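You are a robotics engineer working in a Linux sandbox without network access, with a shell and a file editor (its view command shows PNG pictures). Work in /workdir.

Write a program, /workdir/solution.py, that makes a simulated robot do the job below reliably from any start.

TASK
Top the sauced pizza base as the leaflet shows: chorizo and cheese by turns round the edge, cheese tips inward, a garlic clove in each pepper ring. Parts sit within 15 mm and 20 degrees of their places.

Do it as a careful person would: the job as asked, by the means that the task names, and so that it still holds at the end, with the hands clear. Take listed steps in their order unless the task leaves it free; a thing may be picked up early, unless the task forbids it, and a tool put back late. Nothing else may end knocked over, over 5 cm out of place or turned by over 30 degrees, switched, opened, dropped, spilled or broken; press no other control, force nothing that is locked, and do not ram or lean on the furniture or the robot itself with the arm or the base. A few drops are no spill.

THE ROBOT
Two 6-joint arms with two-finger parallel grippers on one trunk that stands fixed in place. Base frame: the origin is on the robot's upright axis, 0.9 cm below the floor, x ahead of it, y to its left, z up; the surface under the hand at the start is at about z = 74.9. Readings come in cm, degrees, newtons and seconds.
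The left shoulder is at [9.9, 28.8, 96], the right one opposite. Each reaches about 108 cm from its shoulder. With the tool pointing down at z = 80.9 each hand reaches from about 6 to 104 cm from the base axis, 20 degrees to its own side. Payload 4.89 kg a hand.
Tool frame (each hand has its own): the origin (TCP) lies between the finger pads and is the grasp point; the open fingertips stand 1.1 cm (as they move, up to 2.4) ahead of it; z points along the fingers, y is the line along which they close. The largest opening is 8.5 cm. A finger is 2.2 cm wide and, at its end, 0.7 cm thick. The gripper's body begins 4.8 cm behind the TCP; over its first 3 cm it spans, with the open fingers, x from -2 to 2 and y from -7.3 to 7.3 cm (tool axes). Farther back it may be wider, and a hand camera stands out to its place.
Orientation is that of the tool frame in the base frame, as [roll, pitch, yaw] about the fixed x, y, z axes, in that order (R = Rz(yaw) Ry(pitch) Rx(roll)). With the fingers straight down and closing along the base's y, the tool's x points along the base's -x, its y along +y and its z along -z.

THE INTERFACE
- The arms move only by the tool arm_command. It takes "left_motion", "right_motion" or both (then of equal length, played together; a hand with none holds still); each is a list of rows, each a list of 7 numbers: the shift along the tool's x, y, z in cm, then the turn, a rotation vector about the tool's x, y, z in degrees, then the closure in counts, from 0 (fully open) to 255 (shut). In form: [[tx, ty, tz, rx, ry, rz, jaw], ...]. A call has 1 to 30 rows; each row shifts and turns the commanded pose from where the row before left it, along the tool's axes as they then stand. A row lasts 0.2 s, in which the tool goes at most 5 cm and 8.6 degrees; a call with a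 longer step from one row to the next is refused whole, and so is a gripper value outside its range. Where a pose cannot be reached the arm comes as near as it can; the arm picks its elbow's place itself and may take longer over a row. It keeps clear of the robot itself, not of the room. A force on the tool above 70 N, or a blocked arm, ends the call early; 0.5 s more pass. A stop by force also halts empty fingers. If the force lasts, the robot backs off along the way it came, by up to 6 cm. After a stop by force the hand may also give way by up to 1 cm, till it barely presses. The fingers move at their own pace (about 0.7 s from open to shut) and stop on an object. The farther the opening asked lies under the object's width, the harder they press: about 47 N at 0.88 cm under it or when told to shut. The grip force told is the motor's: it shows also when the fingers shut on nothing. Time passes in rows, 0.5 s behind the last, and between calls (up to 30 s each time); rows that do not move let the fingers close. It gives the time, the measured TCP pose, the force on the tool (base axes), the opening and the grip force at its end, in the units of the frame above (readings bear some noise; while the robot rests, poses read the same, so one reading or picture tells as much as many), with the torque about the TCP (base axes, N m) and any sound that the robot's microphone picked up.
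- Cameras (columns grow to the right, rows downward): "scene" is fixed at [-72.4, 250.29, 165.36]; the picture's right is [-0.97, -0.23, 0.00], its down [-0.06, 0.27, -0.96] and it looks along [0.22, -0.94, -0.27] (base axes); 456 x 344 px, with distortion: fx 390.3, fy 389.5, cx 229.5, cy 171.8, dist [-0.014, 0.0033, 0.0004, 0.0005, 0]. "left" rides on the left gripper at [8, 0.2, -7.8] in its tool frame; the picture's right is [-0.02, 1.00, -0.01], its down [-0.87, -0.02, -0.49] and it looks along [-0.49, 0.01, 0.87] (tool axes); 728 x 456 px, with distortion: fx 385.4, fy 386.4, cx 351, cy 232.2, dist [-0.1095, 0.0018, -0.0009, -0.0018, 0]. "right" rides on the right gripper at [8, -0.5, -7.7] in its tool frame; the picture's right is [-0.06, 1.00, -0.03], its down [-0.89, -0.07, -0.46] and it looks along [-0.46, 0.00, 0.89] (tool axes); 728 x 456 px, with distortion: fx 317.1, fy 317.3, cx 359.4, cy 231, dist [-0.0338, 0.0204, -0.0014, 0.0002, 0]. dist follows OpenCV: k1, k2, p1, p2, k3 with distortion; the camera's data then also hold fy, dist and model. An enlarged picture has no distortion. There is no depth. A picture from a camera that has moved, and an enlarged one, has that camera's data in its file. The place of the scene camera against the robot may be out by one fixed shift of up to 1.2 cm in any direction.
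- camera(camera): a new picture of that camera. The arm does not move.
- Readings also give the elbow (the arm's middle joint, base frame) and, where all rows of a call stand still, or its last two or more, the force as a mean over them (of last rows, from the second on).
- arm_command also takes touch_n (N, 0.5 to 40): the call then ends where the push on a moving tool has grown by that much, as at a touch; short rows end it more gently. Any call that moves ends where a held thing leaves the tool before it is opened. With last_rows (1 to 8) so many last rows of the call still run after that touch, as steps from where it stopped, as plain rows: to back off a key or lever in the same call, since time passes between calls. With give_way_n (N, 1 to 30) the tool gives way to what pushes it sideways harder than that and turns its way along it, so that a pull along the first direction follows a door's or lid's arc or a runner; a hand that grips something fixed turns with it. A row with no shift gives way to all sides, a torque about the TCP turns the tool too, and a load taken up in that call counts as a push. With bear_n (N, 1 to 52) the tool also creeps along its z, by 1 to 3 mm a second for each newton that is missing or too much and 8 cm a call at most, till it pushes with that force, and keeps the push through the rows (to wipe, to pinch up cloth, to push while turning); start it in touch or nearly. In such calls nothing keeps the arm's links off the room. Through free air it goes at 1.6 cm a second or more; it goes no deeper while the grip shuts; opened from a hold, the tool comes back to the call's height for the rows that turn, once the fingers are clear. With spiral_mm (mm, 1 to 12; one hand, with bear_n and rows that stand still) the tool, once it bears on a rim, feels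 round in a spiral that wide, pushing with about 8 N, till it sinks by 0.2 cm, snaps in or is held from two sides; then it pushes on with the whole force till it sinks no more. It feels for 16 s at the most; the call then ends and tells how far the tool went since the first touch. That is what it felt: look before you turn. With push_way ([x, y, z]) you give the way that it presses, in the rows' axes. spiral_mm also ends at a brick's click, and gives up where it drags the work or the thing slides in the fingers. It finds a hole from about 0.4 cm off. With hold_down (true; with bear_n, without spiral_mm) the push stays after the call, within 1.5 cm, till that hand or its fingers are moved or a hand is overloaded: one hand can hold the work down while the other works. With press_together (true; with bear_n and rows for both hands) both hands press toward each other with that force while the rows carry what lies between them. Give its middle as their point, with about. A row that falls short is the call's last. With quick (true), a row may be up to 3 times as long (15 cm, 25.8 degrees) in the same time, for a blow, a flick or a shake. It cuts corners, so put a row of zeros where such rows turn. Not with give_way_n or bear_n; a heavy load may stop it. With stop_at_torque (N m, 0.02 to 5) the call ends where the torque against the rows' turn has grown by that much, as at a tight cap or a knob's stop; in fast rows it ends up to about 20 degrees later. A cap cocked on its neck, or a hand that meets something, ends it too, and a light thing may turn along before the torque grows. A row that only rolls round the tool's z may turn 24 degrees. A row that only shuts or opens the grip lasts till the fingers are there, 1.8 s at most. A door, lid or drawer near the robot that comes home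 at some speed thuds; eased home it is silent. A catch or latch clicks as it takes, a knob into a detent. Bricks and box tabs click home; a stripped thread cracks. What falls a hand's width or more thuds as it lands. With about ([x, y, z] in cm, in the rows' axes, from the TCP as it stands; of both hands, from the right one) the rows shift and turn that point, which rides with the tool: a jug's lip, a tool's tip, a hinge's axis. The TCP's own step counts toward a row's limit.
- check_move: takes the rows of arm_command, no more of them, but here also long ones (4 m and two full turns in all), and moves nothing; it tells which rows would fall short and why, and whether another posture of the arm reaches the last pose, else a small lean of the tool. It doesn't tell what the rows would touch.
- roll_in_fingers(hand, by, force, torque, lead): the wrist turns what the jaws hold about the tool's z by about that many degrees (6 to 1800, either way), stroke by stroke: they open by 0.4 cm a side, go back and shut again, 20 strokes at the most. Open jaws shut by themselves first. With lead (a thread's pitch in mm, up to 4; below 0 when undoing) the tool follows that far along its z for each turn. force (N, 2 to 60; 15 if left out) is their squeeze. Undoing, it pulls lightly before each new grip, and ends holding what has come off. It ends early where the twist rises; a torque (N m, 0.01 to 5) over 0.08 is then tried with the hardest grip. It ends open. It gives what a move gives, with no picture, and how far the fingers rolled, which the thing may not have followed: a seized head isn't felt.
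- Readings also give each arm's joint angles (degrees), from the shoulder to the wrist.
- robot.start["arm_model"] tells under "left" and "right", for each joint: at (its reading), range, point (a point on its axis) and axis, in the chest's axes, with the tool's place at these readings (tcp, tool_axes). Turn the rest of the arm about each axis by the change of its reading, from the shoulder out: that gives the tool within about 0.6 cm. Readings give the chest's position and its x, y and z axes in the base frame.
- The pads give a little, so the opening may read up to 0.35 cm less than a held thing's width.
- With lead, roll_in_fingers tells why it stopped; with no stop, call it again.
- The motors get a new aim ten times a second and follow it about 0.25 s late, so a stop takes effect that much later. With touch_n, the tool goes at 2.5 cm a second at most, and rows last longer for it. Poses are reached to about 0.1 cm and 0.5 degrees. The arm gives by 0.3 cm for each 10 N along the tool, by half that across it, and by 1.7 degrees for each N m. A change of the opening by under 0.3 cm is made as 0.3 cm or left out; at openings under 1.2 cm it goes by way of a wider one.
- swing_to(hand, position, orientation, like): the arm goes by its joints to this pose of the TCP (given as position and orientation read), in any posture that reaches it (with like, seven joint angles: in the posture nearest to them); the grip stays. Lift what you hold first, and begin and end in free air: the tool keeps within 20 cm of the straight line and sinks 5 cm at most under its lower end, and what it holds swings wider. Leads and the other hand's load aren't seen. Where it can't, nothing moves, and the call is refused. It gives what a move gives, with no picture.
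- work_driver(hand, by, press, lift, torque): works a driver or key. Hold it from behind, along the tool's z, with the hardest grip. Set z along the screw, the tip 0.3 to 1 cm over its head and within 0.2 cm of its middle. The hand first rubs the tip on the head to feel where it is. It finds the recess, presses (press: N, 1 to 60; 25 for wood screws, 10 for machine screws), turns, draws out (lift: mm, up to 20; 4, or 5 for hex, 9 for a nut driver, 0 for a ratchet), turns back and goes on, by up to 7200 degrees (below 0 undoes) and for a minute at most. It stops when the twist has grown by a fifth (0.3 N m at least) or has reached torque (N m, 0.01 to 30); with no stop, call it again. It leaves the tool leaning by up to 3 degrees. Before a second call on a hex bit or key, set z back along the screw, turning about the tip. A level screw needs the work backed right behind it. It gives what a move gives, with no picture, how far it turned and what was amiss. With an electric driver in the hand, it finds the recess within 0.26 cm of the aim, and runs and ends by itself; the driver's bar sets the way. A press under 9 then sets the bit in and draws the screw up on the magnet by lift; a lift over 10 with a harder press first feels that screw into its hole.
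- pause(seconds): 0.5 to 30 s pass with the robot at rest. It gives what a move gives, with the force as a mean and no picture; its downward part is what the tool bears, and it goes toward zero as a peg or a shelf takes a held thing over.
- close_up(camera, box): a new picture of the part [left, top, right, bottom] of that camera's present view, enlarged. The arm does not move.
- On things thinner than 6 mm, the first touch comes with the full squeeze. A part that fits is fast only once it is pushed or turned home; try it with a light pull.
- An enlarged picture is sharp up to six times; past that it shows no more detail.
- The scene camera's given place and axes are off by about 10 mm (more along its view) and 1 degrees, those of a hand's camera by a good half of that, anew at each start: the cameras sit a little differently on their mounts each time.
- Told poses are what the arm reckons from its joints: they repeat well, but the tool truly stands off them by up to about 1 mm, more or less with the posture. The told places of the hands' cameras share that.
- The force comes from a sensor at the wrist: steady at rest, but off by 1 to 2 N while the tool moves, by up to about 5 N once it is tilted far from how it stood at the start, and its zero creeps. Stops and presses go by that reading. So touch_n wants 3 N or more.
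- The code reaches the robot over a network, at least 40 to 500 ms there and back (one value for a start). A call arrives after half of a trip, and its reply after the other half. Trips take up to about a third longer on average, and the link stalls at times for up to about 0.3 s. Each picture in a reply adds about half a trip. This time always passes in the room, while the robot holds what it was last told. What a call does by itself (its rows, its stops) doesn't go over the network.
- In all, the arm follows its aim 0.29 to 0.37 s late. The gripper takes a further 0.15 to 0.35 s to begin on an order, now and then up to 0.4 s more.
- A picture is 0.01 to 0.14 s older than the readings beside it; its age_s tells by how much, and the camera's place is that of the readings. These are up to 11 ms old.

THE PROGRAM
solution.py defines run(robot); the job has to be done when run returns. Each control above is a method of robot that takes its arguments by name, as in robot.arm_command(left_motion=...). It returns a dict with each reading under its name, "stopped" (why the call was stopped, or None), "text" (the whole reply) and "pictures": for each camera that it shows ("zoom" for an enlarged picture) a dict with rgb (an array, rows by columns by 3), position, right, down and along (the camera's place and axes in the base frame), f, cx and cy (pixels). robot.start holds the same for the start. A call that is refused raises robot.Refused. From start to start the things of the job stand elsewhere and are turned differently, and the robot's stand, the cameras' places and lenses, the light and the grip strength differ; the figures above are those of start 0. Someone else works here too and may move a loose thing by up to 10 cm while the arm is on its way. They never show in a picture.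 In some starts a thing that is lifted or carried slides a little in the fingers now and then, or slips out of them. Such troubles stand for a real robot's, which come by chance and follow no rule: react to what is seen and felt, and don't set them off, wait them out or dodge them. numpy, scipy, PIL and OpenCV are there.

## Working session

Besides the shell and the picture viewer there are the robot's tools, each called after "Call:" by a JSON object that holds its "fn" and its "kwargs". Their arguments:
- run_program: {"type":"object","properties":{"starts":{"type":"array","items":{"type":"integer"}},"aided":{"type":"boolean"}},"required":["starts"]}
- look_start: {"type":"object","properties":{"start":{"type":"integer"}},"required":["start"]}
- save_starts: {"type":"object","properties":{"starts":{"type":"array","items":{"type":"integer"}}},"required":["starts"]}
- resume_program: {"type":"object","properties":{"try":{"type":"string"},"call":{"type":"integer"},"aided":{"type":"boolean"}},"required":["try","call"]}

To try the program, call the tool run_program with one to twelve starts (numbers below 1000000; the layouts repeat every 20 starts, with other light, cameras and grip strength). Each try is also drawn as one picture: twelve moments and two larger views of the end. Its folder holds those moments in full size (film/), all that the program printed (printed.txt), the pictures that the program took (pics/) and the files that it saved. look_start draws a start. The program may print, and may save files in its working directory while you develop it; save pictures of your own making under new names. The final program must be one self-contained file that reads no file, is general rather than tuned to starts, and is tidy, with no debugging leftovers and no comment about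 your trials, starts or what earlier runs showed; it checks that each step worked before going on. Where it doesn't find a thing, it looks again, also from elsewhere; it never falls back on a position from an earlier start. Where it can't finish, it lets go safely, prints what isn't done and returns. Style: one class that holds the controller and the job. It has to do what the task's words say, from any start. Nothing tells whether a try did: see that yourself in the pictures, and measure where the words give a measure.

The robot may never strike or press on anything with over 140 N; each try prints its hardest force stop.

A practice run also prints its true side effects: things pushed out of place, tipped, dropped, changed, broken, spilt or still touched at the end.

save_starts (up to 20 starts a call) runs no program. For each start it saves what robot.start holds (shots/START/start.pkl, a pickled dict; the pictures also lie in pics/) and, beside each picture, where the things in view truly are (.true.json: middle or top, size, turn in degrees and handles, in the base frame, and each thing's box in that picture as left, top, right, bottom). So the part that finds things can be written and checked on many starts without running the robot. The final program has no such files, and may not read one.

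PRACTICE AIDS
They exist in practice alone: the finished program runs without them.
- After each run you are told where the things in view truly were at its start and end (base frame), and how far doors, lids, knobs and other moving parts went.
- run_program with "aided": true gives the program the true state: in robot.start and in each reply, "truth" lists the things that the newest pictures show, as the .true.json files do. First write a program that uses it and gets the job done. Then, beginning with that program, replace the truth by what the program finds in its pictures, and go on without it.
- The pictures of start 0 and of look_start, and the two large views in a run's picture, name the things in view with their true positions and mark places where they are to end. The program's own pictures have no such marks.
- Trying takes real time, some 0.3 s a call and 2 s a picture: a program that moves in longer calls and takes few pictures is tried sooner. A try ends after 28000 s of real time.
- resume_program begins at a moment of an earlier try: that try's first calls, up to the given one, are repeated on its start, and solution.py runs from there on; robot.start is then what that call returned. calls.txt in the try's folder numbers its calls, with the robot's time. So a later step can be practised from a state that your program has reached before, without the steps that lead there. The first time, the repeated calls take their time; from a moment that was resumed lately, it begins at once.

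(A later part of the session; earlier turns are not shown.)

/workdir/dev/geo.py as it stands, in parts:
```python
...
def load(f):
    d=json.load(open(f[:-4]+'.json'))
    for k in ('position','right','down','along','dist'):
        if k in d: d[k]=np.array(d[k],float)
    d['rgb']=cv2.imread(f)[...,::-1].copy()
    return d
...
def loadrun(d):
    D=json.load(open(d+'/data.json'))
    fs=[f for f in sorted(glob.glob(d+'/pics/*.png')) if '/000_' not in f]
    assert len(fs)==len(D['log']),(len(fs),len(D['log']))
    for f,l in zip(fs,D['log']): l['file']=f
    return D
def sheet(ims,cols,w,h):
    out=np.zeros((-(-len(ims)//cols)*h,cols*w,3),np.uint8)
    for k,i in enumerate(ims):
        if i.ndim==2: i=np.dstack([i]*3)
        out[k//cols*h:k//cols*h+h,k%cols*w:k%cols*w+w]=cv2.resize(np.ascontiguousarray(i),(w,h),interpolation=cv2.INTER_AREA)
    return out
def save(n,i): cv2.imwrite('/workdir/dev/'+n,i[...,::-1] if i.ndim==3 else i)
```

```bash
cd /workdir
cd dev; cat > p1_geo.py <<'E'
"""Top a sauced pizza base as its leaflet shows.

Lengths are in cm, angles in degrees and forces in newtons, all in the robot's base frame.
The toppings' shapes are given for a sauce disc of radius SAUCE_RADIUS and scale with it.
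"""
from itertools import product
from types import SimpleNamespace

import cv2
import numpy as np
from scipy.ndimage import gaussian_filter, gaussian_filter1d
from scipy.optimize import least_squares
from scipy.spatial.transform import Rotation

SIDE = {"left": 1, "right": -1}
UP = np.array([0.0, 0.0, 1.0])
FINGERS_DOWN = np.diag([-1.0, 1.0, -1.0])
WORK_AREA = (22.0, -72.0, 116.0, 72.0)
NOMINAL_TABLE = 74.9
JAW_GAPS = (0.0, 1.13, 2.12, 3.24, 4.23, 5.24, 6.83, 8.5)
JAW_COUNTS = (252, 220, 190, 160, 130, 100, 50, 0)
WIDE_OPEN = JAW_GAPS[-1]

SAUCE_RADIUS = 13.0
SAUCE_HEIGHT = 1.27
PAN_RADIUS = 15.0
PAN_HEIGHT = 3.35
BOARD_HEIGHT = 1.2
RINGS = ("green ring", "yellow ring")
THICKNESS = {"chorizo": 0.8, "cheese": 0.9, "garlic": 1.2, "green ring": 0.9, "yellow ring": 0.9}


# ---------------------------------------------------------------- geometry

def unit(vectors):
    return vectors / np.linalg.norm(vectors, axis=-1, keepdims=True)


def heading(angle):
    """Level unit vectors at these angles from the x axis."""
    angle = np.radians(angle)
    return np.stack([np.cos(angle), np.sin(angle), np.zeros_like(angle)], axis=-1)


def bearing(vector):
    return np.degrees(np.arctan2(vector[..., 1], vector[..., 0]))


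def wrap(angle, period=360.0):
    return (angle + period / 2) % period - period / 2


def turn(rotation_vector):
    return Rotation.from_rotvec(rotation_vector, degrees=True).as_matrix()


def swing(start, end):
    """Rotation vector of the shortest turn from one direction to another."""
    axis = np.cross(start, end)
    sine = np.linalg.norm(axis)
    return axis / max(sine, 1e-12) * np.degrees(np.arctan2(sine, np.dot(start, end)))


def apart(first, second):
    """Distance as seen from above."""
    return np.linalg.norm(np.asarray(first)[..., :2] - np.asarray(second)[..., :2], axis=-1)


def level_grid(area, z, density):
    """Points of a level plane; rows run along y and columns along x."""
    x, y = np.meshgrid(area[0] + np.arange(round((area[2] - area[0]) * density)) / density,
                       area[1] + np.arange(round((area[3] - area[1]) * density)) / density)
    return np.dstack([x, y, np.full_like(x, z)]).astype(np.float32)


def fingertip(gap):
    """How far the fingertips stand ahead of the TCP; their links swing on an arc."""
    return np.sqrt(5.75 ** 2 - (gap / 2 - 0.57) ** 2) - 3.3


def finger_boxes(gap):
    """Pads, finger links and knuckles as boxes (low corner, high corner) in the tool frame."""
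    tip, boxes = fingertip(gap), []
    for side in (-1, 1):
        for half_width, inner, outer, top, bottom in ((1.1, 0.0, 0.78, 3.9, 0.0),
                                                      (1.4, 0.7, 1.5, 3.9, 1.8),
                                                      (2.0, 0.0, 3.1, 8.0, 3.7)):
            low, high = sorted((side * (gap / 2 + inner), side * (gap / 2 + outer)))
            boxes.append(((-half_width, low, tip - top), (half_width, high, tip - bottom)))
    return boxes


# ---------------------------------------------------------------- cameras

def make_view(picture, hand):
    """A picture with its camera; `told` keeps the camera's place before calibration."""
    eye = np.array(picture["position"], float)
    axes = np.array([picture["right"], picture["down"], picture["along"]], float)
    return SimpleNamespace(
        hand=hand, rgb=np.ascontiguousarray(picture["rgb"]), eye=eye, axes=axes, told=(eye, axes),
        focal=np.array([picture["f"], picture.get("fy", picture["f"])]),
        centre=np.array([picture["cx"], picture["cy"]]),
        dist=np.array(picture.get("dist", np.zeros(5)), float),
        clear=np.ones(picture["rgb"].shape[:2], np.uint8))


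def remounted(view, error):
    """The view with the shift and turn of the camera on its mount taken into account."""
    eye, axes = view.told
    return SimpleNamespace(**{**vars(view), "eye": eye + error[:3] @ axes,
                              "axes": turn(error[3:]) @ axes})


def project(view, points):
    local = (points - view.eye) @ view.axes.T
    flat = np.clip(local[..., :2] / np.maximum(local[..., 2:], 1e-3), -1.5, 1.5)
    x, y = flat[..., 0], flat[..., 1]
    k1, k2, p1, p2, k3 = view.dist
    square = x * x + y * y
    capped = np.minimum(square, 2.5)
    radial = 1 + capped * (k1 + capped * (k2 + capped * k3))
    bent = np.stack([x * radial + 2 * p1 * x * y + p2 * (square + 2 * x * x),
                     y * radial + 2 * p2 * x * y + p1 * (square + 2 * y * y)], axis=-1)
    return bent * view.focal + view.centre


def rays(view, pixels):
    """Directions through these pixels, in the camera's own axes."""
    bent = (np.reshape(pixels, (-1, 1, 2)) - view.centre) / view.focal
    flat = cv2.undistortPointsIter(bent, np.eye(3), view.dist, None, None, (3, 40, 1e-9))[:, 0]
    return np.column_stack([flat, np.ones(len(flat))])


def cast(eye, directions, z):
    """Where rays from the eye meet the level z."""
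    return eye + directions * (z - eye[2]) / directions[..., 2:]


def sample(view, points):
    """The colours seen at a grid of points, and whether each point is in clear view."""
    pixels = project(view, points).astype(np.float32)
    colours = cv2.remap(view.rgb.astype(np.float32), pixels, None, cv2.INTER_LINEAR,
                        borderMode=cv2.BORDER_REPLICATE)
    ahead = unit(points - view.eye) @ view.axes[2] > 0.58
    return colours, (cv2.remap(view.clear, pixels, None, cv2.INTER_NEAREST) > 0) & ahead


def hide(view, corners, margin):
    """Mark the part of the view that a convex body with these corners covers."""
    corners = np.asarray(corners, float)
    shares = np.linspace(0, 0.5, 4)[:, None, None, None]
    points = (corners[:, None] * shares + corners[None] * (1 - shares)).reshape(-1, 3)
    points = points[(points - view.eye) @ view.axes[2] > 0.5]
    if len(points) > 2:
        hull = cv2.convexHull(project(view, points).astype(np.int32))
        cv2.fillConvexPoly(view.clear, hull, 0)
        cv2.polylines(view.clear, [hull], True, 0, int(2 * np.radians(margin) * view.focal[0]) + 1)


def log_colour(colours):
    """Differences of this depend little on the light and on the camera's colour cast."""
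    return np.log(colours + np.float32(15))

E
cat > p2_vision.py <<'E'

# ---------------------------------------------------------------- the pizza base

def spot_sauce(views, z):
    """Rough centre and radius of the large red disc, or None."""
    grid = level_grid(WORK_AREA, z, 2)
    red, seen = np.zeros((2, *grid.shape[:2]), np.float32)
    for view in views:
        colours, clear = sample(view, grid)
        colours = log_colour(colours)
        red += clear & (colours[..., 0] - colours[..., 1] > 0.55)
        seen += clear
    share = red / np.maximum(seen, 1)
    reach = np.hypot(*np.mgrid[-32:33, -32:33]) / 2
    best = (0.3, None)
    for radius in np.arange(10.5, 14.6, 0.5):
        disc, rim = reach < radius, (reach >= radius) & (reach < radius + 1.5)
        match = cv2.filter2D(share, -1, disc / disc.sum() - rim / rim.sum())
        band = disc & (reach > radius - 1.5)
        match += cv2.filter2D(share, -1, band / band.sum() - rim / rim.sum())
        _, peak, _, (column, row) = cv2.minMaxLoc(match / 2)
        if peak > best[0]:
            best = (peak, (grid[row, column].astype(float), radius))
    return best[1]


def sauce_edge(view, centre, radius, span):
    """Rays (camera axes) to where sauce meets crust, sought within `span` of the given circle."""
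    outward = heading(np.arange(0.0, 360.0, 3.0))
    points = centre + outward[:, None] * (radius + np.arange(-span, span, 0.02))[:, None]
    colours, clear = sample(view, points)
    redness = log_colour(colours) @ np.float32([1, -1, 0])
    rise = gaussian_filter1d(-redness if span > 1 else colours[..., 1], 4, axis=1, order=1)
    sight = unit(centre + outward * radius - view.eye)
    usable = (clear.all(axis=1) & (redness[:, :8].mean(axis=1) - redness[:, -8:].mean(axis=1) > 0.12)
              & ((sight * outward).sum(axis=1) > -0.3) & (sight[:, 2] < -0.55))
    if usable.sum() < 10:
        return np.zeros((0, 3))
    return (points[usable, rise[usable].argmax(axis=1)] - view.eye) @ view.axes.T


def calibrate(views, centre, radius, table=None):
    """Fit the sauce's circle and both cameras' mounting errors to its edge in all views."""
    mount = {"left": slice(4, 10), "right": slice(10, 16)}

    def misfit(guess, edges):
        parts = [0.05 * guess[4:]]
        if table is not None:
            parts.append(np.full(40, guess[2] - table - SAUCE_HEIGHT * guess[3] / SAUCE_RADIUS))
        for view, edge in zip(views, edges):
            view = remounted(view, guess[mount[view.hand]])
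            parts.append(apart(cast(view.eye, edge @ view.axes, guess[2]), guess) - guess[3])
        return np.concatenate(parts)

    found = np.r_[centre, radius, np.zeros(12)]
    for span in (1.8, 0.6, 0.4):
        edges = [sauce_edge(remounted(view, found[mount[view.hand]]), found[:3], found[3], span)
                 for view in views]
        found = least_squares(misfit, found, args=(edges,), loss="soft_l1", f_scale=0.04).x
    return found[:3], found[3], {hand: found[mount[hand]] for hand in SIDE}


# ---------------------------------------------------------------- the toppings' shapes

def ring_outline(inset):
    angles = np.arange(0.0, 360.0, 10.0)
    return heading(angles)[:, :2] * (2.5 - inset + 0.2 * abs(np.sin(np.radians(2 * angles))))[:, None]


OUTLINE = {
    "chorizo": 1.83 * heading(np.arange(0.0, 360.0, 10.0))[:, :2],
    "cheese": np.array([(-1.95, 0.5), (-1.95, -0.5), (1.68, -1.49), (1.68, 1.49)]),
    "garlic": np.array([(1.3, 0.3), (1.0, 0.52), (0.5, 0.66), (-0.1, 0.73), (-0.7, 0.72),
                        (-1.1, 0.62), (-1.3, 0.42), (-1.3, 0.02), (-1.05, -0.4), (-0.6, -0.68),
                        (-0.1, -0.77), (0.35, -0.68), (0.75, -0.42), (1.05, -0.1)]),
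    "green ring": ring_outline(0.0),
    "yellow ring": ring_outline(0.0),
}
RING_HOLE = ring_outline(0.37)[::-1]
E
cat > off.py <<'E'
import sys,time,json,glob,pickle
from geo import load,loadrun,sheet,save
exec(open('/workdir/dev/p1_geo.py').read()+open('/workdir/dev/p2_vision.py').read())
np.set_printoptions(precision=2,suppress=True,linewidth=200)
NAME={'chorizo slice':'chorizo','sheep cheese piece':'cheese','garlic clove':'garlic','green pepper ring':'green ring','yellow pepper ring':'yellow ring'}
def mk(l):
    v=make_view(load(l['file']),l['hand']); v.tag=l['tag']; v.P=l.get('P')
    for lo,hi in finger_boxes(l.get('gap',8.5)):
        hide(v,np.array(l['p'])+np.array(list(product(*zip(lo,hi))))@np.array(l['R']).T,3.5)
    return v
E
cat > t1.py <<'E'
from off import *
ims=[]
for s in (0,1,3,7):
    D=loadrun(f'../runs/005_start{s}'); V=[mk(l) for l in D['log'] if l['tag'] in('survey','pizza')]
    tab=min(t['foot_top_z'][0] for t in D['T'] if t['tilt']==0)
    t0=time.time(); c,r=spot_sauce(V,76); t1=time.time(); c2,r2,e=calibrate(V,c,r,tab); print(c,r,c2,r2,e,t1-t0,time.time()-t1)
    pickle.dump((tab,c2,r2,e),open(f'cal{s}.pkl','wb'))
    V=[remounted(v,e[v.hand]) for v in V]
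    g=level_grid(WORK_AREA,tab+1.2,5); S=[]
    for v in V:
        col,cl=sample(v,g); cl&=unit(g-v.eye)[...,2]<-.72
        L=log_colour(col); L[~cl]=np.nan; S.append(L)
    S=np.array(S); M=np.nanmean(S,0)
    for it in range(3):
        S-=np.nanmedian((S-M)[:,::4,::4].reshape(len(S),-1,3),1)[:,None,None]; M=np.nanmean(S,0)
    ims.append(np.nan_to_num(np.exp(M)-15).clip(0,255).astype(np.uint8).transpose(1,0,2))
v=V[9]; ims.append(v.rgb//(2-v.clear[...,None])+(1-v.clear[...,None])*np.uint8([0,60,0]))
save('t.png',sheet(ims[:4],2,720,470)); save('t2.png',ims[4])
E
python3 t1.py 2>&1 | grep -v -i warn
```

```text
  S=np.array(S); M=np.nanmean(S,0)
  S-=np.nanmedian((S-M)[:,::4,::4].reshape(len(S),-1,3),1)[:,None,None]; M=np.nanmean(S,0)
[71.5 -5.5 76. ] 13.5 [71.42 -4.9  76.2 ] 13.29247268344168 {'left': array([ 0.56,  0.08, -0.08, -0.21,  0.42,  0.77]), 'right': array([ 0.59, -0.44, -0.31,  0.44, -0.08,  0.41])} 0.14751982688903809 0.29052066802978516
[77.5 -4.  76. ] 13.0 [77.92 -4.56 74.86] 12.89824778225739 {'left': array([-0.48,  0.33,  0.92,  0.15,  0.29,  0.03]), 'right': array([-0.23,  0.63, -1.43,  0.23,  0.15,  0.41])} 0.13668608665466309 0.28938770294189453
[66.5 -6.  76. ] 13.0 [66.89 -6.19 74.85] 12.821163838839308 {'left': array([-0.43,  0.09, -0.42, -0.16, -0.01, -0.31]), 'right': array([ 0.01,  0.28, -0.05,  0.25,  0.13,  0.19])} 0.14009690284729004 0.28583455085754395
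[64.5 -3.5 76. ] 12.5 [64.06 -4.   74.94] 12.670099774252947 {'left': array([-0.49, -0.33, -0.51, -0.25, -0.07, -0.11]), 'right': array([-0.55, -0.44,  0.35,  0.08,  0.14,  0.67])} 0.13553476333618164 0.2998788356781006
```

View /workdir/dev/t.png

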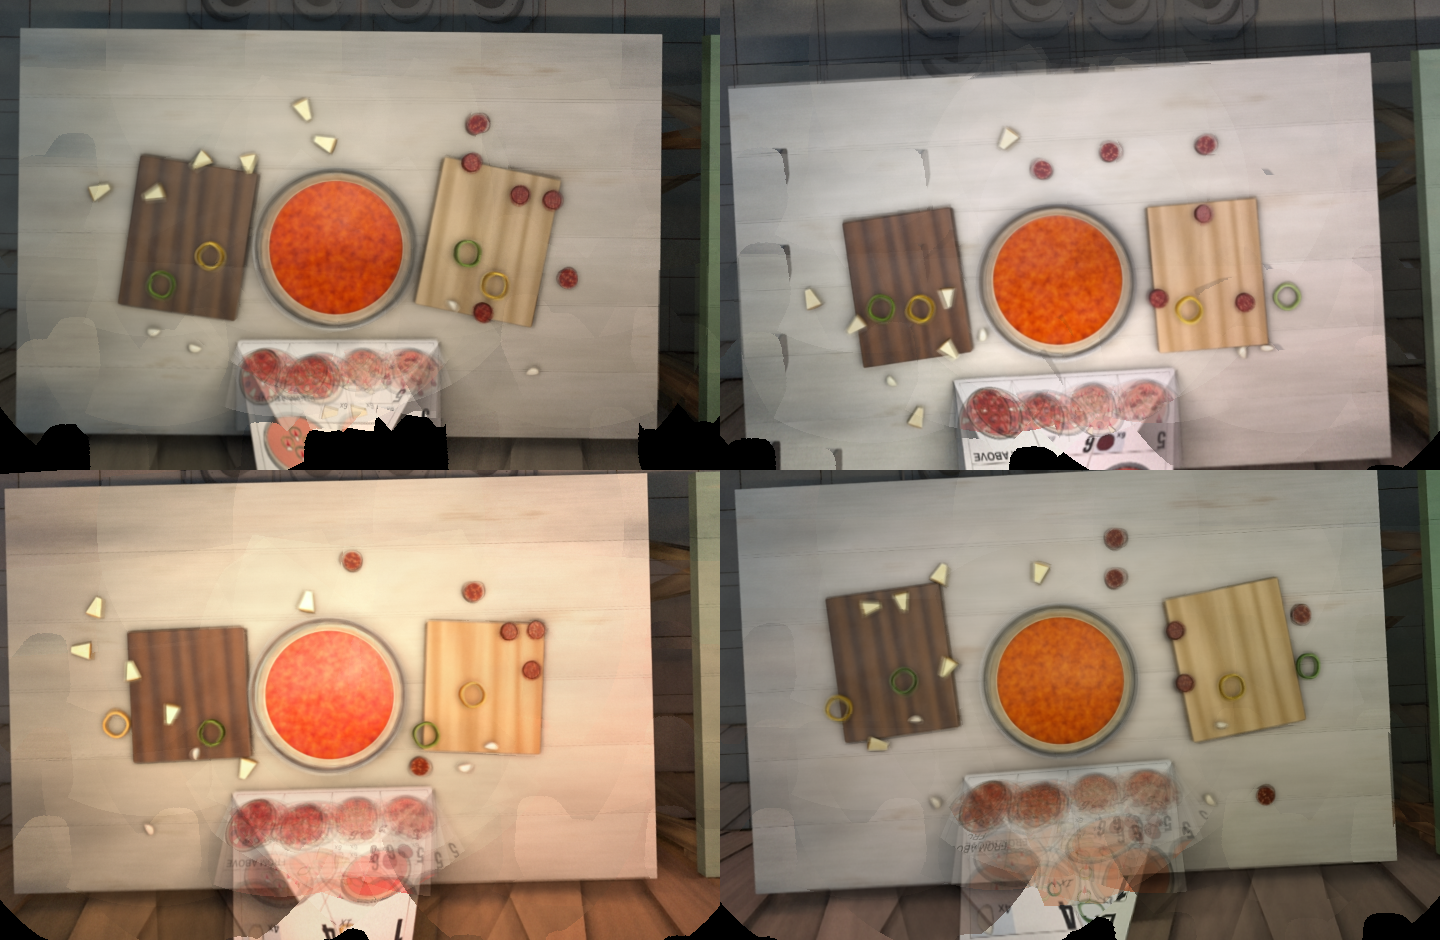

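```bash
cd /workdir/dev; sed -i 's/WORK_AREA = (22.0, -72.0, 116.0, 72.0)/WORK_AREA = (20.0, -76.0, 122.0, 76.0)/' p1_geo.py; cat > t2.py <<'E'
from off import *
ims=[]
for s in (0,3,7):
    D=loadrun(f'../runs/005_start{s}'); tab,c,r,e=pickle.load(open(f'cal{s}.pkl','rb'))
    V=[remounted(mk(l),e[l['hand']]) for l in D['log'] if l['tag']=='leaflet']
    t=[t for t in D['T'] if t['name']=='leaflet'][0]; w=t['size'][0]; c=np.array(t['centre']); yaw=t['yaw']+90
    right=heading(yaw-90.); up=heading(yaw)*np.cos(np.radians(55))+UP*np.sin(np.radians(55)); n=np.cross(right,up)
    u,v=np.meshgrid(np.linspace(-.55,.55,881),np.linspace(.45,-.45,721))
    C=[]
    for vw in V:
        G=c+.6*n+w*(u[...,None]*right+v[...,None]*up)
        col,_=sample(vw,G); L=log_colour(col); red=L[...,0]-L[...,1]; red-=np.median(red[100:600,60:820])
        m=cv2.morphologyEx((red>.25).astype(np.uint8),cv2.MORPH_CLOSE,np.ones((5,5)))
        E=[cv2.fitEllipse(cv2.convexHull(k)) for k in cv2.findContours(m,0,1)[0] if 9000<cv2.contourArea(k)<25000]
        E=[k for k in E if 100<k[0][0]<780 and 150<k[0][1]<650]; E.sort(key=lambda k:(k[0][1]>420,k[0][0]))
        print(len(E),[np.round(np.array(k[1])/1600,3) for k in (E[0],E[-1])])
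        C.append([unit(c+.6*n+w*((k[0][0]/800-.55)*right+(.45-k[0][1]/800)*up)-vw.eye) for k in E])
    ims.append(col.astype(np.uint8))
    if len(C[0])==len(C[1])==8:
        X=[]
        for a,b in zip(*C):
            A=[np.eye(3)-np.outer(d,d) for d in (a,b)]; X.append(np.linalg.solve(A[0]+A[1],A[0]@V[0].eye+A[1]@V[1].eye))
        X=(np.array(X)-[c[0],c[1],tab])@np.array([heading(yaw),right,UP]).T/w
        print(X.T.round(3).tolist()); d=X[:4].mean(0)-X[4:].mean(0); print(np.degrees(np.arctan2(d[2],d[0])))
save('t.png',sheet(ims[:2],2,881,721))
E
python3 t2.py
```

```text
8 [array([0.08, 0.1 ]), array([0.09, 0.1 ])]
8 [array([0.08, 0.1 ]), array([0.1, 0.1])]
[[-0.006, -0.005, -0.004, -0.004, -0.158, -0.161, -0.146, -0.151], [-0.359, -0.119, 0.121, 0.362, -0.358, -0.118, 0.122, 0.363], [0.399, 0.4, 0.398, 0.4, 0.132, 0.127, 0.152, 0.143]]
60.20431189762905
8 [array([0.08, 0.1 ]), array([0.09, 0.1 ])]
8 [array([0.08, 0.1 ]), array([0.09, 0.1 ])]
[[-0.006, -0.004, -0.001, 0.002, -0.158, -0.161, -0.143, -0.147], [-0.359, -0.119, 0.122, 0.363, -0.359, -0.117, 0.123, 0.364], [0.398, 0.397, 0.396, 0.396, 0.129, 0.125, 0.15, 0.141]]
60.11103578008509
8 [array([0.08, 0.1 ]), array([0.09, 0.1 ])]
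7 [array([0.08, 0.1 ]), array([0.09, 0.1 ])]
```

View /workdir/dev/t.png

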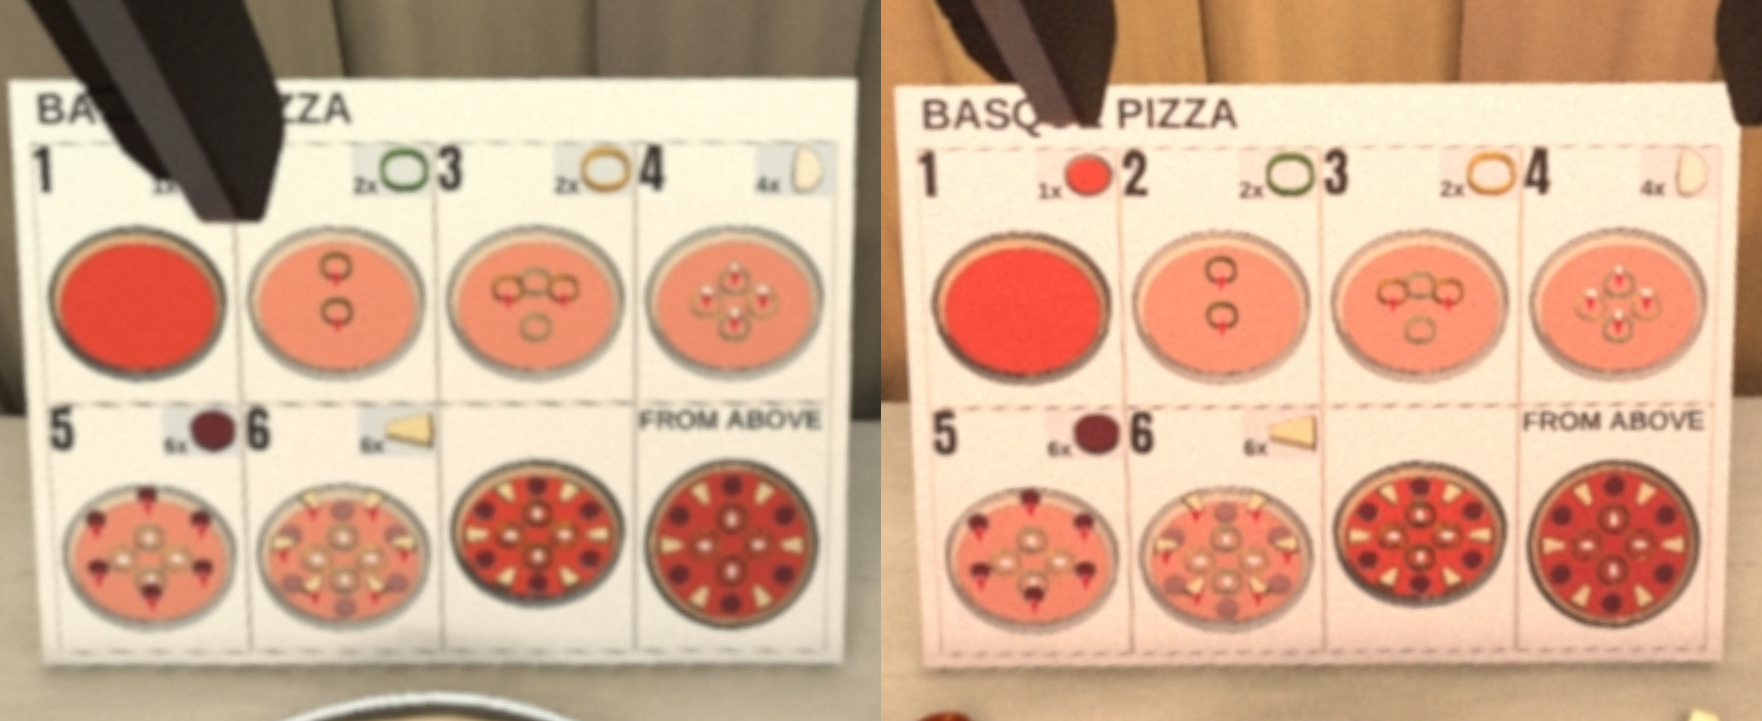

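```bash
cd /workdir/dev; python3 - <<'E'
s=open('p1_geo.py').read()
s=s.replace('''def fingertip(gap):''','''def climb(score, starts, spread, rounds=10, count=40, shrink=0.8):
    """Raise score(rows of parameters) from each start by a narrowing random search.

    Returns the results and their scores, the best first.
    """
    noise = np.random.default_rng(0)
    best = np.array(starts, float, ndmin=2)
    rows, size = np.arange(len(best))[:, None], best.shape[1]
    blend = best
    for step in range(rounds):
        trials = blend[:, None] + noise.normal(size=(len(best), count, size)) * spread * shrink ** step
        trials[:, 0], trials[:, 1] = best, blend
        scores = score(trials.reshape(-1, size)).reshape(len(best), count)
        leaders = trials[rows, np.argsort(-scores, axis=1)[:, :count // 8]]
        best, blend = leaders[:, 0], leaders.mean(axis=1)
    order = np.argsort(-scores.max(axis=1))
    return best[order], scores.max(axis=1)[order]


def fingertip(gap):''')
s=s.replace('''RINGS = (''','''# The leaflet, in units of its width: (right, up the sheet) from the middle of its lower edge.
LEAFLET_SLOPE = 60.0
LEAFLET_LENGTH = 0.73
LEAFLET_DISCS = np.array([(-0.36, 0.46), (-0.12, 0.46), (0.12, 0.46), (0.36, 0.46),
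                          (-0.36, 0.151), (-0.12, 0.146), (0.12, 0.174), (0.36, 0.164)])
LEAFLET_DISC_SIZES = np.array([(0.095, 0.078)] * 7 + [(0.095, 0.095)])

RINGS = (''')
open('p1_geo.py','w').write(s)
s=open('p2_vision.py').read()
s=s.replace('''# ---------------------------------------------------------------- the toppings' shapes
''','''# ---------------------------------------------------------------- the leaflet

def on_leaflet(leaflet, spots):
    """Base-frame points of spots on the sheet; a leaflet is (x, y, z, yaw, width)."""
    away, right = heading(leaflet[..., 3]), heading(leaflet[..., 3] - 90)
    slope = np.radians(LEAFLET_SLOPE)
    upward = away * np.cos(slope) + UP * np.sin(slope)
    spots = np.asarray(spots, float)
    return leaflet[..., :3] + leaflet[..., 4:] * (spots[..., :1] * right + spots[..., 1:] * upward)


def leaflet_corners(leaflet):
    """Corners of the wedge that the sheet and its prop take up."""
    sheet = on_leaflet(leaflet, list(product((-0.505, 0.505), (0.0, LEAFLET_LENGTH))))
    return np.vstack([sheet, sheet * (1, 1, 0) + UP * leaflet[2]])


def find_leaflet(views, table):
    """The leaflet's pose from its eight red discs on white paper, or None."""
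    around = heading(np.arange(0.0, 360.0, 45.0))[:, :2]
    redness = [cv2.GaussianBlur(log_colour(view.rgb) @ np.float32([1, -1, 0]), (0, 0), 1.5)
               for view in views]

    def contrast(trials, inside, outside):
        leaflets = np.insert(trials, 2, table, axis=1).astype(np.float32)
        spokes = LEAFLET_DISC_SIZES[:, None] * around
        spots = [(LEAFLET_DISCS[:, None] + spokes * share).reshape(-1, 2) for share in (inside, outside)]
        points = on_leaflet(leaflets[:, None, None], spots)
        total, seen = np.zeros((2, len(trials), len(spots[0])))
        for view, red in zip(views, redness):
            pixels = project(view, points).astype(np.float32).reshape(len(trials), -1, 2)
            value = cv2.remap(red, pixels, None, cv2.INTER_LINEAR).reshape(len(trials), 2, -1)
            clear = cv2.remap(view.clear, pixels, None, cv2.INTER_NEAREST).reshape(value.shape).all(axis=1)
            total += clear * np.tanh(3 * (value[:, 0] - value[:, 1]))
            seen += clear
        return (total / np.maximum(seen, 2)).mean(axis=1)

    grid = np.array(list(product(range(68, 112, 2), range(-26, 27, 2), (-12, -4, 4, 12), (38, 43))), float)
    rough = np.concatenate([contrast(part, 0.6, 1.27) for part in np.array_split(grid, 10)])
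    starts, _ = climb(lambda trials: contrast(trials, 0.7, 1.25), grid[np.argsort(-rough)[:8]], (1, 1, 3, 2))
    found, scores = climb(lambda trials: contrast(trials, 0.95, 1.07), starts[:2], (0.4, 0.4, 1.2, 0.8), 16)
    return np.insert(found[0], 2, table) if scores[0] > 0.2 else None


# ---------------------------------------------------------------- the table from above

def overhead(view, area, z, density):
    """The view laid on a level plane: window in the area's grid, log colours, weights."""
    grid = level_grid(area, z, density)
    foot, reach = view.eye[:2] - area[:2], view.eye[2] - z
    (left, top), (right, bottom) = (
        np.clip((foot + sign * reach) * density + (0, 0), low, np.array(grid.shape[1::-1]) - 8 + low).astype(int)
        for sign, low in ((-1, 0), (1, 8)))
    window = np.s_[top:bottom, left:right]
    colours, clear = sample(view, grid[window])
    steepness = -unit(grid[window] - view.eye)[..., 2]
    weight = cv2.erode(clear.astype(np.uint8), np.ones((7, 7))) * np.clip(steepness - 0.72, 0, 0.2) / 0.2
    return window, log_colour(colours), weight.astype(np.float32)


def mosaic(views, z, density):
    """One log-colour picture of the work area from above, and where it shows anything."""
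    layers = [overhead(view, WORK_AREA, z, density) for view in views]
    shape = level_grid(WORK_AREA, z, density).shape
    for _ in range(4):
        total, weights = np.zeros(shape, np.float32), np.full(shape[:2], 1e-6, np.float32)
        for window, colours, weight in layers:
            total[window] += colours * weight[..., None]
            weights[window] += weight
        picture = total / weights[..., None]
        for window, colours, weight in layers:
            if weight.any():
                colours -= np.median((colours - picture[window])[weight > 0][::7], axis=0)
    return picture, weights > 0.05


def rectangle_corners(rectangles):
    """Corners of rectangles given as (x, y, length, width, yaw)."""
    rectangles = np.asarray(rectangles, float)[..., None, :]
    along, across = heading(rectangles[..., 4])[..., :2], heading(rectangles[..., 4] + 90)[..., :2]
    shares = np.array([(0.5, 0.5), (-0.5, 0.5), (-0.5, -0.5), (0.5, -0.5)]) * rectangles[..., 2:4]
    return rectangles[..., :2] + shares[..., :1] * along + shares[..., 1:] * across


def find_boards(views, table, pizza):
    """The wooden boards' corners; wood is warmer in colour than the table."""
    density = 5
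    picture, seen = mosaic(views, table + BOARD_HEIGHT, density)
    warmth = cv2.GaussianBlur(picture @ np.float32([1, 0, -1]), (0, 0), 1.0)
    seen &= apart(level_grid(WORK_AREA, table, density), pizza.centre) > PAN_RADIUS * pizza.scale
    seen = seen.astype(np.uint8)

    def contrast(trials, offset):
        corners = rectangle_corners(trials)
        sides = np.roll(corners, -1, axis=1) - corners
        points = corners[:, :, None] + sides[:, :, None] * np.linspace(0.05, 0.95, 12)[:, None]
        outward = unit(sides[..., ::-1] * (1, -1))[:, :, None]
        cells = [((points + sign * offset * outward - WORK_AREA[:2]) * density)
                 .reshape(len(trials), -1, 2).astype(np.float32) for sign in (-1, 1)]
        inside, outside = (cv2.remap(warmth, cell, None, cv2.INTER_LINEAR) for cell in cells)
        known = np.prod([cv2.remap(seen, cell, None, cv2.INTER_NEAREST) for cell in cells], axis=0)
        return (known * np.tanh(6 * (inside - outside))).mean(axis=1) * (trials[:, 2:4].min(axis=1) > 15)

    grid = np.array(list(product(range(40, 100, 2), range(-58, 59, 2), [28], [23], range(-90, 90, 12))), float)
    rough = contrast(grid, 2.0)
    boards = []
    for _ in range(3):
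        starts, _ = climb(lambda trials: contrast(trials, 1.0), grid[np.argsort(-rough)[:10]], (1, 1, 2, 2, 4))
        found, scores = climb(lambda trials: contrast(trials, 0.25), starts[:3], (0.4, 0.4, 0.8, 0.8, 1.5), 16)
        if scores[0] < 0.3:
            break
        boards.append(rectangle_corners(found[0]))
        rough[apart(grid, found[0]) < 20] = -1
    return boards


# ---------------------------------------------------------------- the toppings
''')
s+='''
# Weights of the log colours under which a topping stands out: (on table or board, on sauce).
CONTRAST = {
    "chorizo": ((1, -1.3, 0.3), (-1, 0, 0)),
    "cheese": ((0, 1, 0), (0, 1, 0)),
    "garlic": ((0, 0.5, 0.5), (0, 0.5, 0.5)),
    "green ring": ((-1, 1.5, -0.5), (-1, 1, 0)),
    "yellow ring": ((0.7, 0.7, -1), (0, 1, 0)),
}
YAW_STEPS = {"chorizo": (0,), "cheese": range(0, 360, 20), "garlic": range(0, 360, 30),
             "green ring": (0, 30, 60), "yellow ring": (0, 30, 60)}


def stencil(kind, yaw, scale, density):
    """The topping's top face as a filter kernel, divided by the length of its outline."""
    fine, half = 4, int(3.2 * density)
    size = 2 * half + 1
    loops = [OUTLINE[kind]] + [RING_HOLE] * (kind in RINGS)
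    loops = [loop @ turn(UP * yaw)[:2, :2].T * scale * density * fine + (size * fine - 1) / 2 for loop in loops]
    face = cv2.fillPoly(np.zeros((size * fine,) * 2, np.float32),
                        [np.round(loop).astype(np.int32) for loop in loops], 1.0)
    length = sum(cv2.arcLength(loop.astype(np.float32), True) for loop in loops) / fine
    return cv2.resize(face, (size, size), interpolation=cv2.INTER_AREA) / length


def bulge(channel):
    """Summed over a region, this tells how much of its outline runs along a falling edge."""
    channel = cv2.GaussianBlur(channel, (0, 0), 0.7)
    along_y, along_x = np.gradient(channel)
    strength = np.hypot(along_x, along_y) + 0.03
    return -np.gradient(along_x / strength, axis=1) - np.gradient(along_y / strength, axis=0)


def spot_toppings(views, area, table, pizza):
    """Rough poses of whatever looks like a topping in the area, the likeliest first."""
    density, heights = 7, table + np.array([0.75, 1.35, 2.0])
    grid = level_grid(area, table, density)
    radius = apart(grid, pizza.centre) / pizza.scale
    on_sauce, on_rim = radius < SAUCE_RADIUS + 1, abs(radius - PAN_RADIUS + 0.8) < 1.5
    fused = np.zeros((len(heights), len(CONTRAST) + 1, *radius.shape), np.float32)
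    for view in views:
        window, colours, weight = overhead(view, area, heights[1], density)
        layers = [weight * np.where(on_sauce[window], bulge(colours @ np.float32(red)),
                                    bulge(colours @ np.float32(plain))) for plain, red in CONTRAST.values()]
        foot = (view.eye[:2] - grid[window][0, 0, :2]) * density
        for level, z in zip(fused, heights):
            shrink = (view.eye[2] - z) / (view.eye[2] - heights[1])
            warp = np.column_stack([np.eye(2) * shrink, foot * (1 - shrink)])
            for total, layer in zip(level, layers + [weight]):
                total[window] += cv2.warpAffine(layer, warp, weight.shape[::-1])
    spotted = []
    for index, kind in enumerate(CONTRAST):
        options = list(product(range(len(heights)), YAW_STEPS[kind]))
        means = fused[:, index] / (fused[:, -1] + 0.05)
        best, choice = np.zeros(radius.shape, np.float32), np.zeros(radius.shape, np.uint8)
        for number, (level, yaw) in enumerate(options):
            match = cv2.filter2D(means[level], -1, stencil(kind, yaw, pizza.scale, density))
            choice[match > best] = number
            best = np.maximum(best, match)
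        peaks = (best == cv2.dilate(best, np.ones((15, 15)))) & (best > 0.15) & ~on_rim
        for row, column in np.argwhere(peaks):
            level, yaw = options[choice[row, column]]
            centre = np.r_[grid[row, column, :2], heights[level] - (0.1 if kind == "garlic" else 0.35)]
            spotted.append(SimpleNamespace(kind=kind, centre=centre, axes=turn(UP * yaw), score=best[row, column]))
    return sorted(spotted, key=lambda piece: -piece.score)
'''
open('p2_vision.py','w').write(s)
E
cat > t3.py <<'E'
from off import *
for s in (0,1,3,7):
    D=loadrun(f'../runs/005_start{s}'); tab,c,r,e=pickle.load(open(f'cal{s}.pkl','rb'))
    V=[remounted(mk(l),e[l['hand']]) for l in D['log'] if l['tag'] in('survey','pizza','leaflet')]
    t0=time.time(); L=find_leaflet([v for v in V if v.tag=='leaflet'],tab); t1=time.time()
    print(s,'leaflet',L,L[:3]+heading(L[3])*.2354*L[4],[(t['centre'],t['yaw']+90,t['size'][0]) for t in D['T'] if t['name']=='leaflet'],round(t1-t0,1))
    for v in V: hide(v,leaflet_corners(L),.3)
    pz=SimpleNamespace(centre=c,scale=r/13)
    B=find_boards(V,tab,pz); t2=time.time()
    print([(b.mean(0),np.linalg.norm(b[:2]-b[1:3],axis=1),round(bearing(b[0]-b[1]))) for b in B],[(t['centre'][:2],t['size'][:2],t['yaw']) for t in D['T'] if 'board' in t['name']],round(t2-t1,1))
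    S=spot_toppings(V,WORK_AREA,tab,pz); print(round(time.time()-t2,1))
    for k in CONTRAST:
        out=[]
        for p in [p for p in S if p.kind==k][:10]:
            t=min(D['T'],key=lambda t:apart(t['centre'],p.centre)); d=apart(t['centre'],p.centre)
            out.append(f"{p.score:.2f}"+(f"/{d:.1f}" if d<1.2 and NAME.get(t['name'])==k else '('+(NAME.get(t['name'],'?')[:3] if d<3.5 else '-')+')'))
        print('  ',k,' '.join(out))
    pickle.dump((L,B,S),open(f'det{s}.pkl','wb'))
E
python3 t3.py
```

```text
0 leaflet [90.03 -4.57 74.9   0.24 40.  ] [99.44 -4.53 74.9 ] [([99.4, -4.5, 87.5], 0.0, 40.0)] 0.2
[(array([70.28, 25.45]), array([30.27, 24.18]), -12), (array([ 69.53, -34.53]), array([30.19, 23.77]), -9)] [([70.4, 25.5], [23.8, 30.1], -102.0), ([69.6, -34.7], [23.8, 30.1], -99.0)] 0.9
4.6
   chorizo 0.82/0.1 0.79/0.1 0.74/0.2 0.73/0.2 0.73/0.1 0.71/0.1 0.69(gre) 0.57(gre) 0.53(yel) 0.34(-)
   cheese 0.71/0.1 0.66/0.0 0.66/0.0 0.62/0.1 0.58/0.2 0.53/0.1 0.50(-) 0.44(cho) 0.42(-) 0.42(cho)
   garlic 0.70/0.0 0.63/0.2 0.58/0.0 0.55(che) 0.54(che) 0.54(che) 0.53/0.1 0.52(che) 0.52(che) 0.52(che)
   green ring 0.63/0.1 0.63/0.0 0.54(yel) 0.48(yel) 0.17(cho) 0.17(cho) 0.16(cho)
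   yellow ring 0.66/0.1 0.65/0.1 0.62(gre) 0.55(gre) 0.19(-) 0.17(-) 0.17(-) 0.16(-) 0.16(-) 0.16(-)
1 leaflet [96.76 -3.26 73.6   3.01 44.03] [107.11  -2.71  73.6 ] [] 0.1
[(array([77.02, 25.35]), array([29.46, 22.27]), 5), (array([ 79.34, -34.62]), array([29.34, 21.98]), 8)] [] 0.9
4.8
   chorizo 0.76/0.2 0.74/0.2 0.72/0.2 0.72(gre) 0.71/0.1 0.68/0.1 0.62/0.3 0.60(yel) 0.56(gre) 0.48(yel)
   cheese 0.78/0.1 0.75/0.0 0.73/0.0 0.65/0.1 0.65/0.2 0.63/0.1 0.47(-) 0.40(gre) 0.39(-) 0.39(-)
   garlic 0.57(che) 0.55(che) 0.53(che) 0.52/0.1 0.51(che) 0.49(che) 0.48(che) 0.47(che) 0.47(che) 0.47(che)
   green ring 0.65/0.2 0.57(yel) 0.56/0.0 0.54(yel) 0.16(cho) 0.16(-) 0.16(-) 0.15(cho)
   yellow ring 0.70/0.1 0.63/0.2 0.62(gre) 0.58(gre) 0.20(-) 0.19(-) 0.17(-) 0.17(-) 0.17(-) 0.17(-)
3 leaflet [85.84 -5.59 73.6   1.46 39.72] [95.19 -5.36 73.6 ] [([95.2, -5.3, 86.2], 1.0, 39.8)] 0.1
[(array([65.29, 24.56]), array([26.17, 23.9 ]), -2), (array([ 66.84, -34.29]), array([26.34, 23.4 ]), 2)] [([67.0, -34.3], [23.4, 26.1], -87.0), ([65.5, 24.9], [23.4, 26.1], -92.0)] 0.9
4.7
   chorizo 0.81/0.1 0.75/0.2 0.70(gre) 0.68/0.1 0.62/0.0 0.57/0.1 0.57/0.1 0.56(gre) 0.30(yel) 0.29(gar)
   cheese 0.75/0.2 0.75/0.1 0.75/0.1 0.71/0.2 0.71/0.2 0.52/0.2 0.50(-) 0.45(-) 0.44(-) 0.43(-)
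   garlic 0.77/0.3 0.77/0.1 0.65/0.1 0.60(gre) 0.59(che) 0.58(che) 0.55/0.2 0.53(che) 0.52(che) 0.52(che)
   green ring 0.63/0.1 0.63/0.1 0.54(yel) 0.44(yel) 0.18(-) 0.16(-) 0.16(-) 0.16(-) 0.15(-)
   yellow ring 0.70/0.1 0.56(gre) 0.55(gre) 0.46/0.1 0.19(-) 0.16(-) 0.16(-) 0.16(-) 0.16(-) 0.15(-)
7 leaflet [81.39 -2.56 73.7   4.39 41.46] [91.12 -1.82 73.7 ] [([91.1, -1.8, 86.8], 4.0, 41.4)] 0.1
[(array([59.91, 30.87]), array([29.37, 23.49]), 12), (array([ 60.47, -37.58]), array([29.23, 23.12]), 9)] [([59.9, 31.1], [23.0, 29.1], -79.0), ([60.5, -37.8], [23.0, 29.1], -82.0)] 0.8
4.7
   chorizo 0.77/0.1 0.70/0.1 0.69/0.1 0.67(gre) 0.67/0.1 0.66/0.1 0.65/0.0 0.64(gre) 0.46(yel) 0.37(yel)
   cheese 0.82/0.1 0.76/0.1 0.71/0.1 0.70/0.1 0.67/0.1 0.60/0.1 0.47(-) 0.46(-) 0.40(-) 0.40(-)
   garlic 0.84/0.1 0.63/0.1 0.60(che) 0.59(che) 0.56(che) 0.53(che) 0.52(yel) 0.51(che) 0.51(che) 0.50(che)
   green ring 0.54/0.1 0.51(yel) 0.48(yel) 0.47/0.1
   yellow ring 0.68/0.2 0.59/0.1 0.48(gre) 0.38(gre) 0.18(-) 0.15(-) 0.15(-)
```

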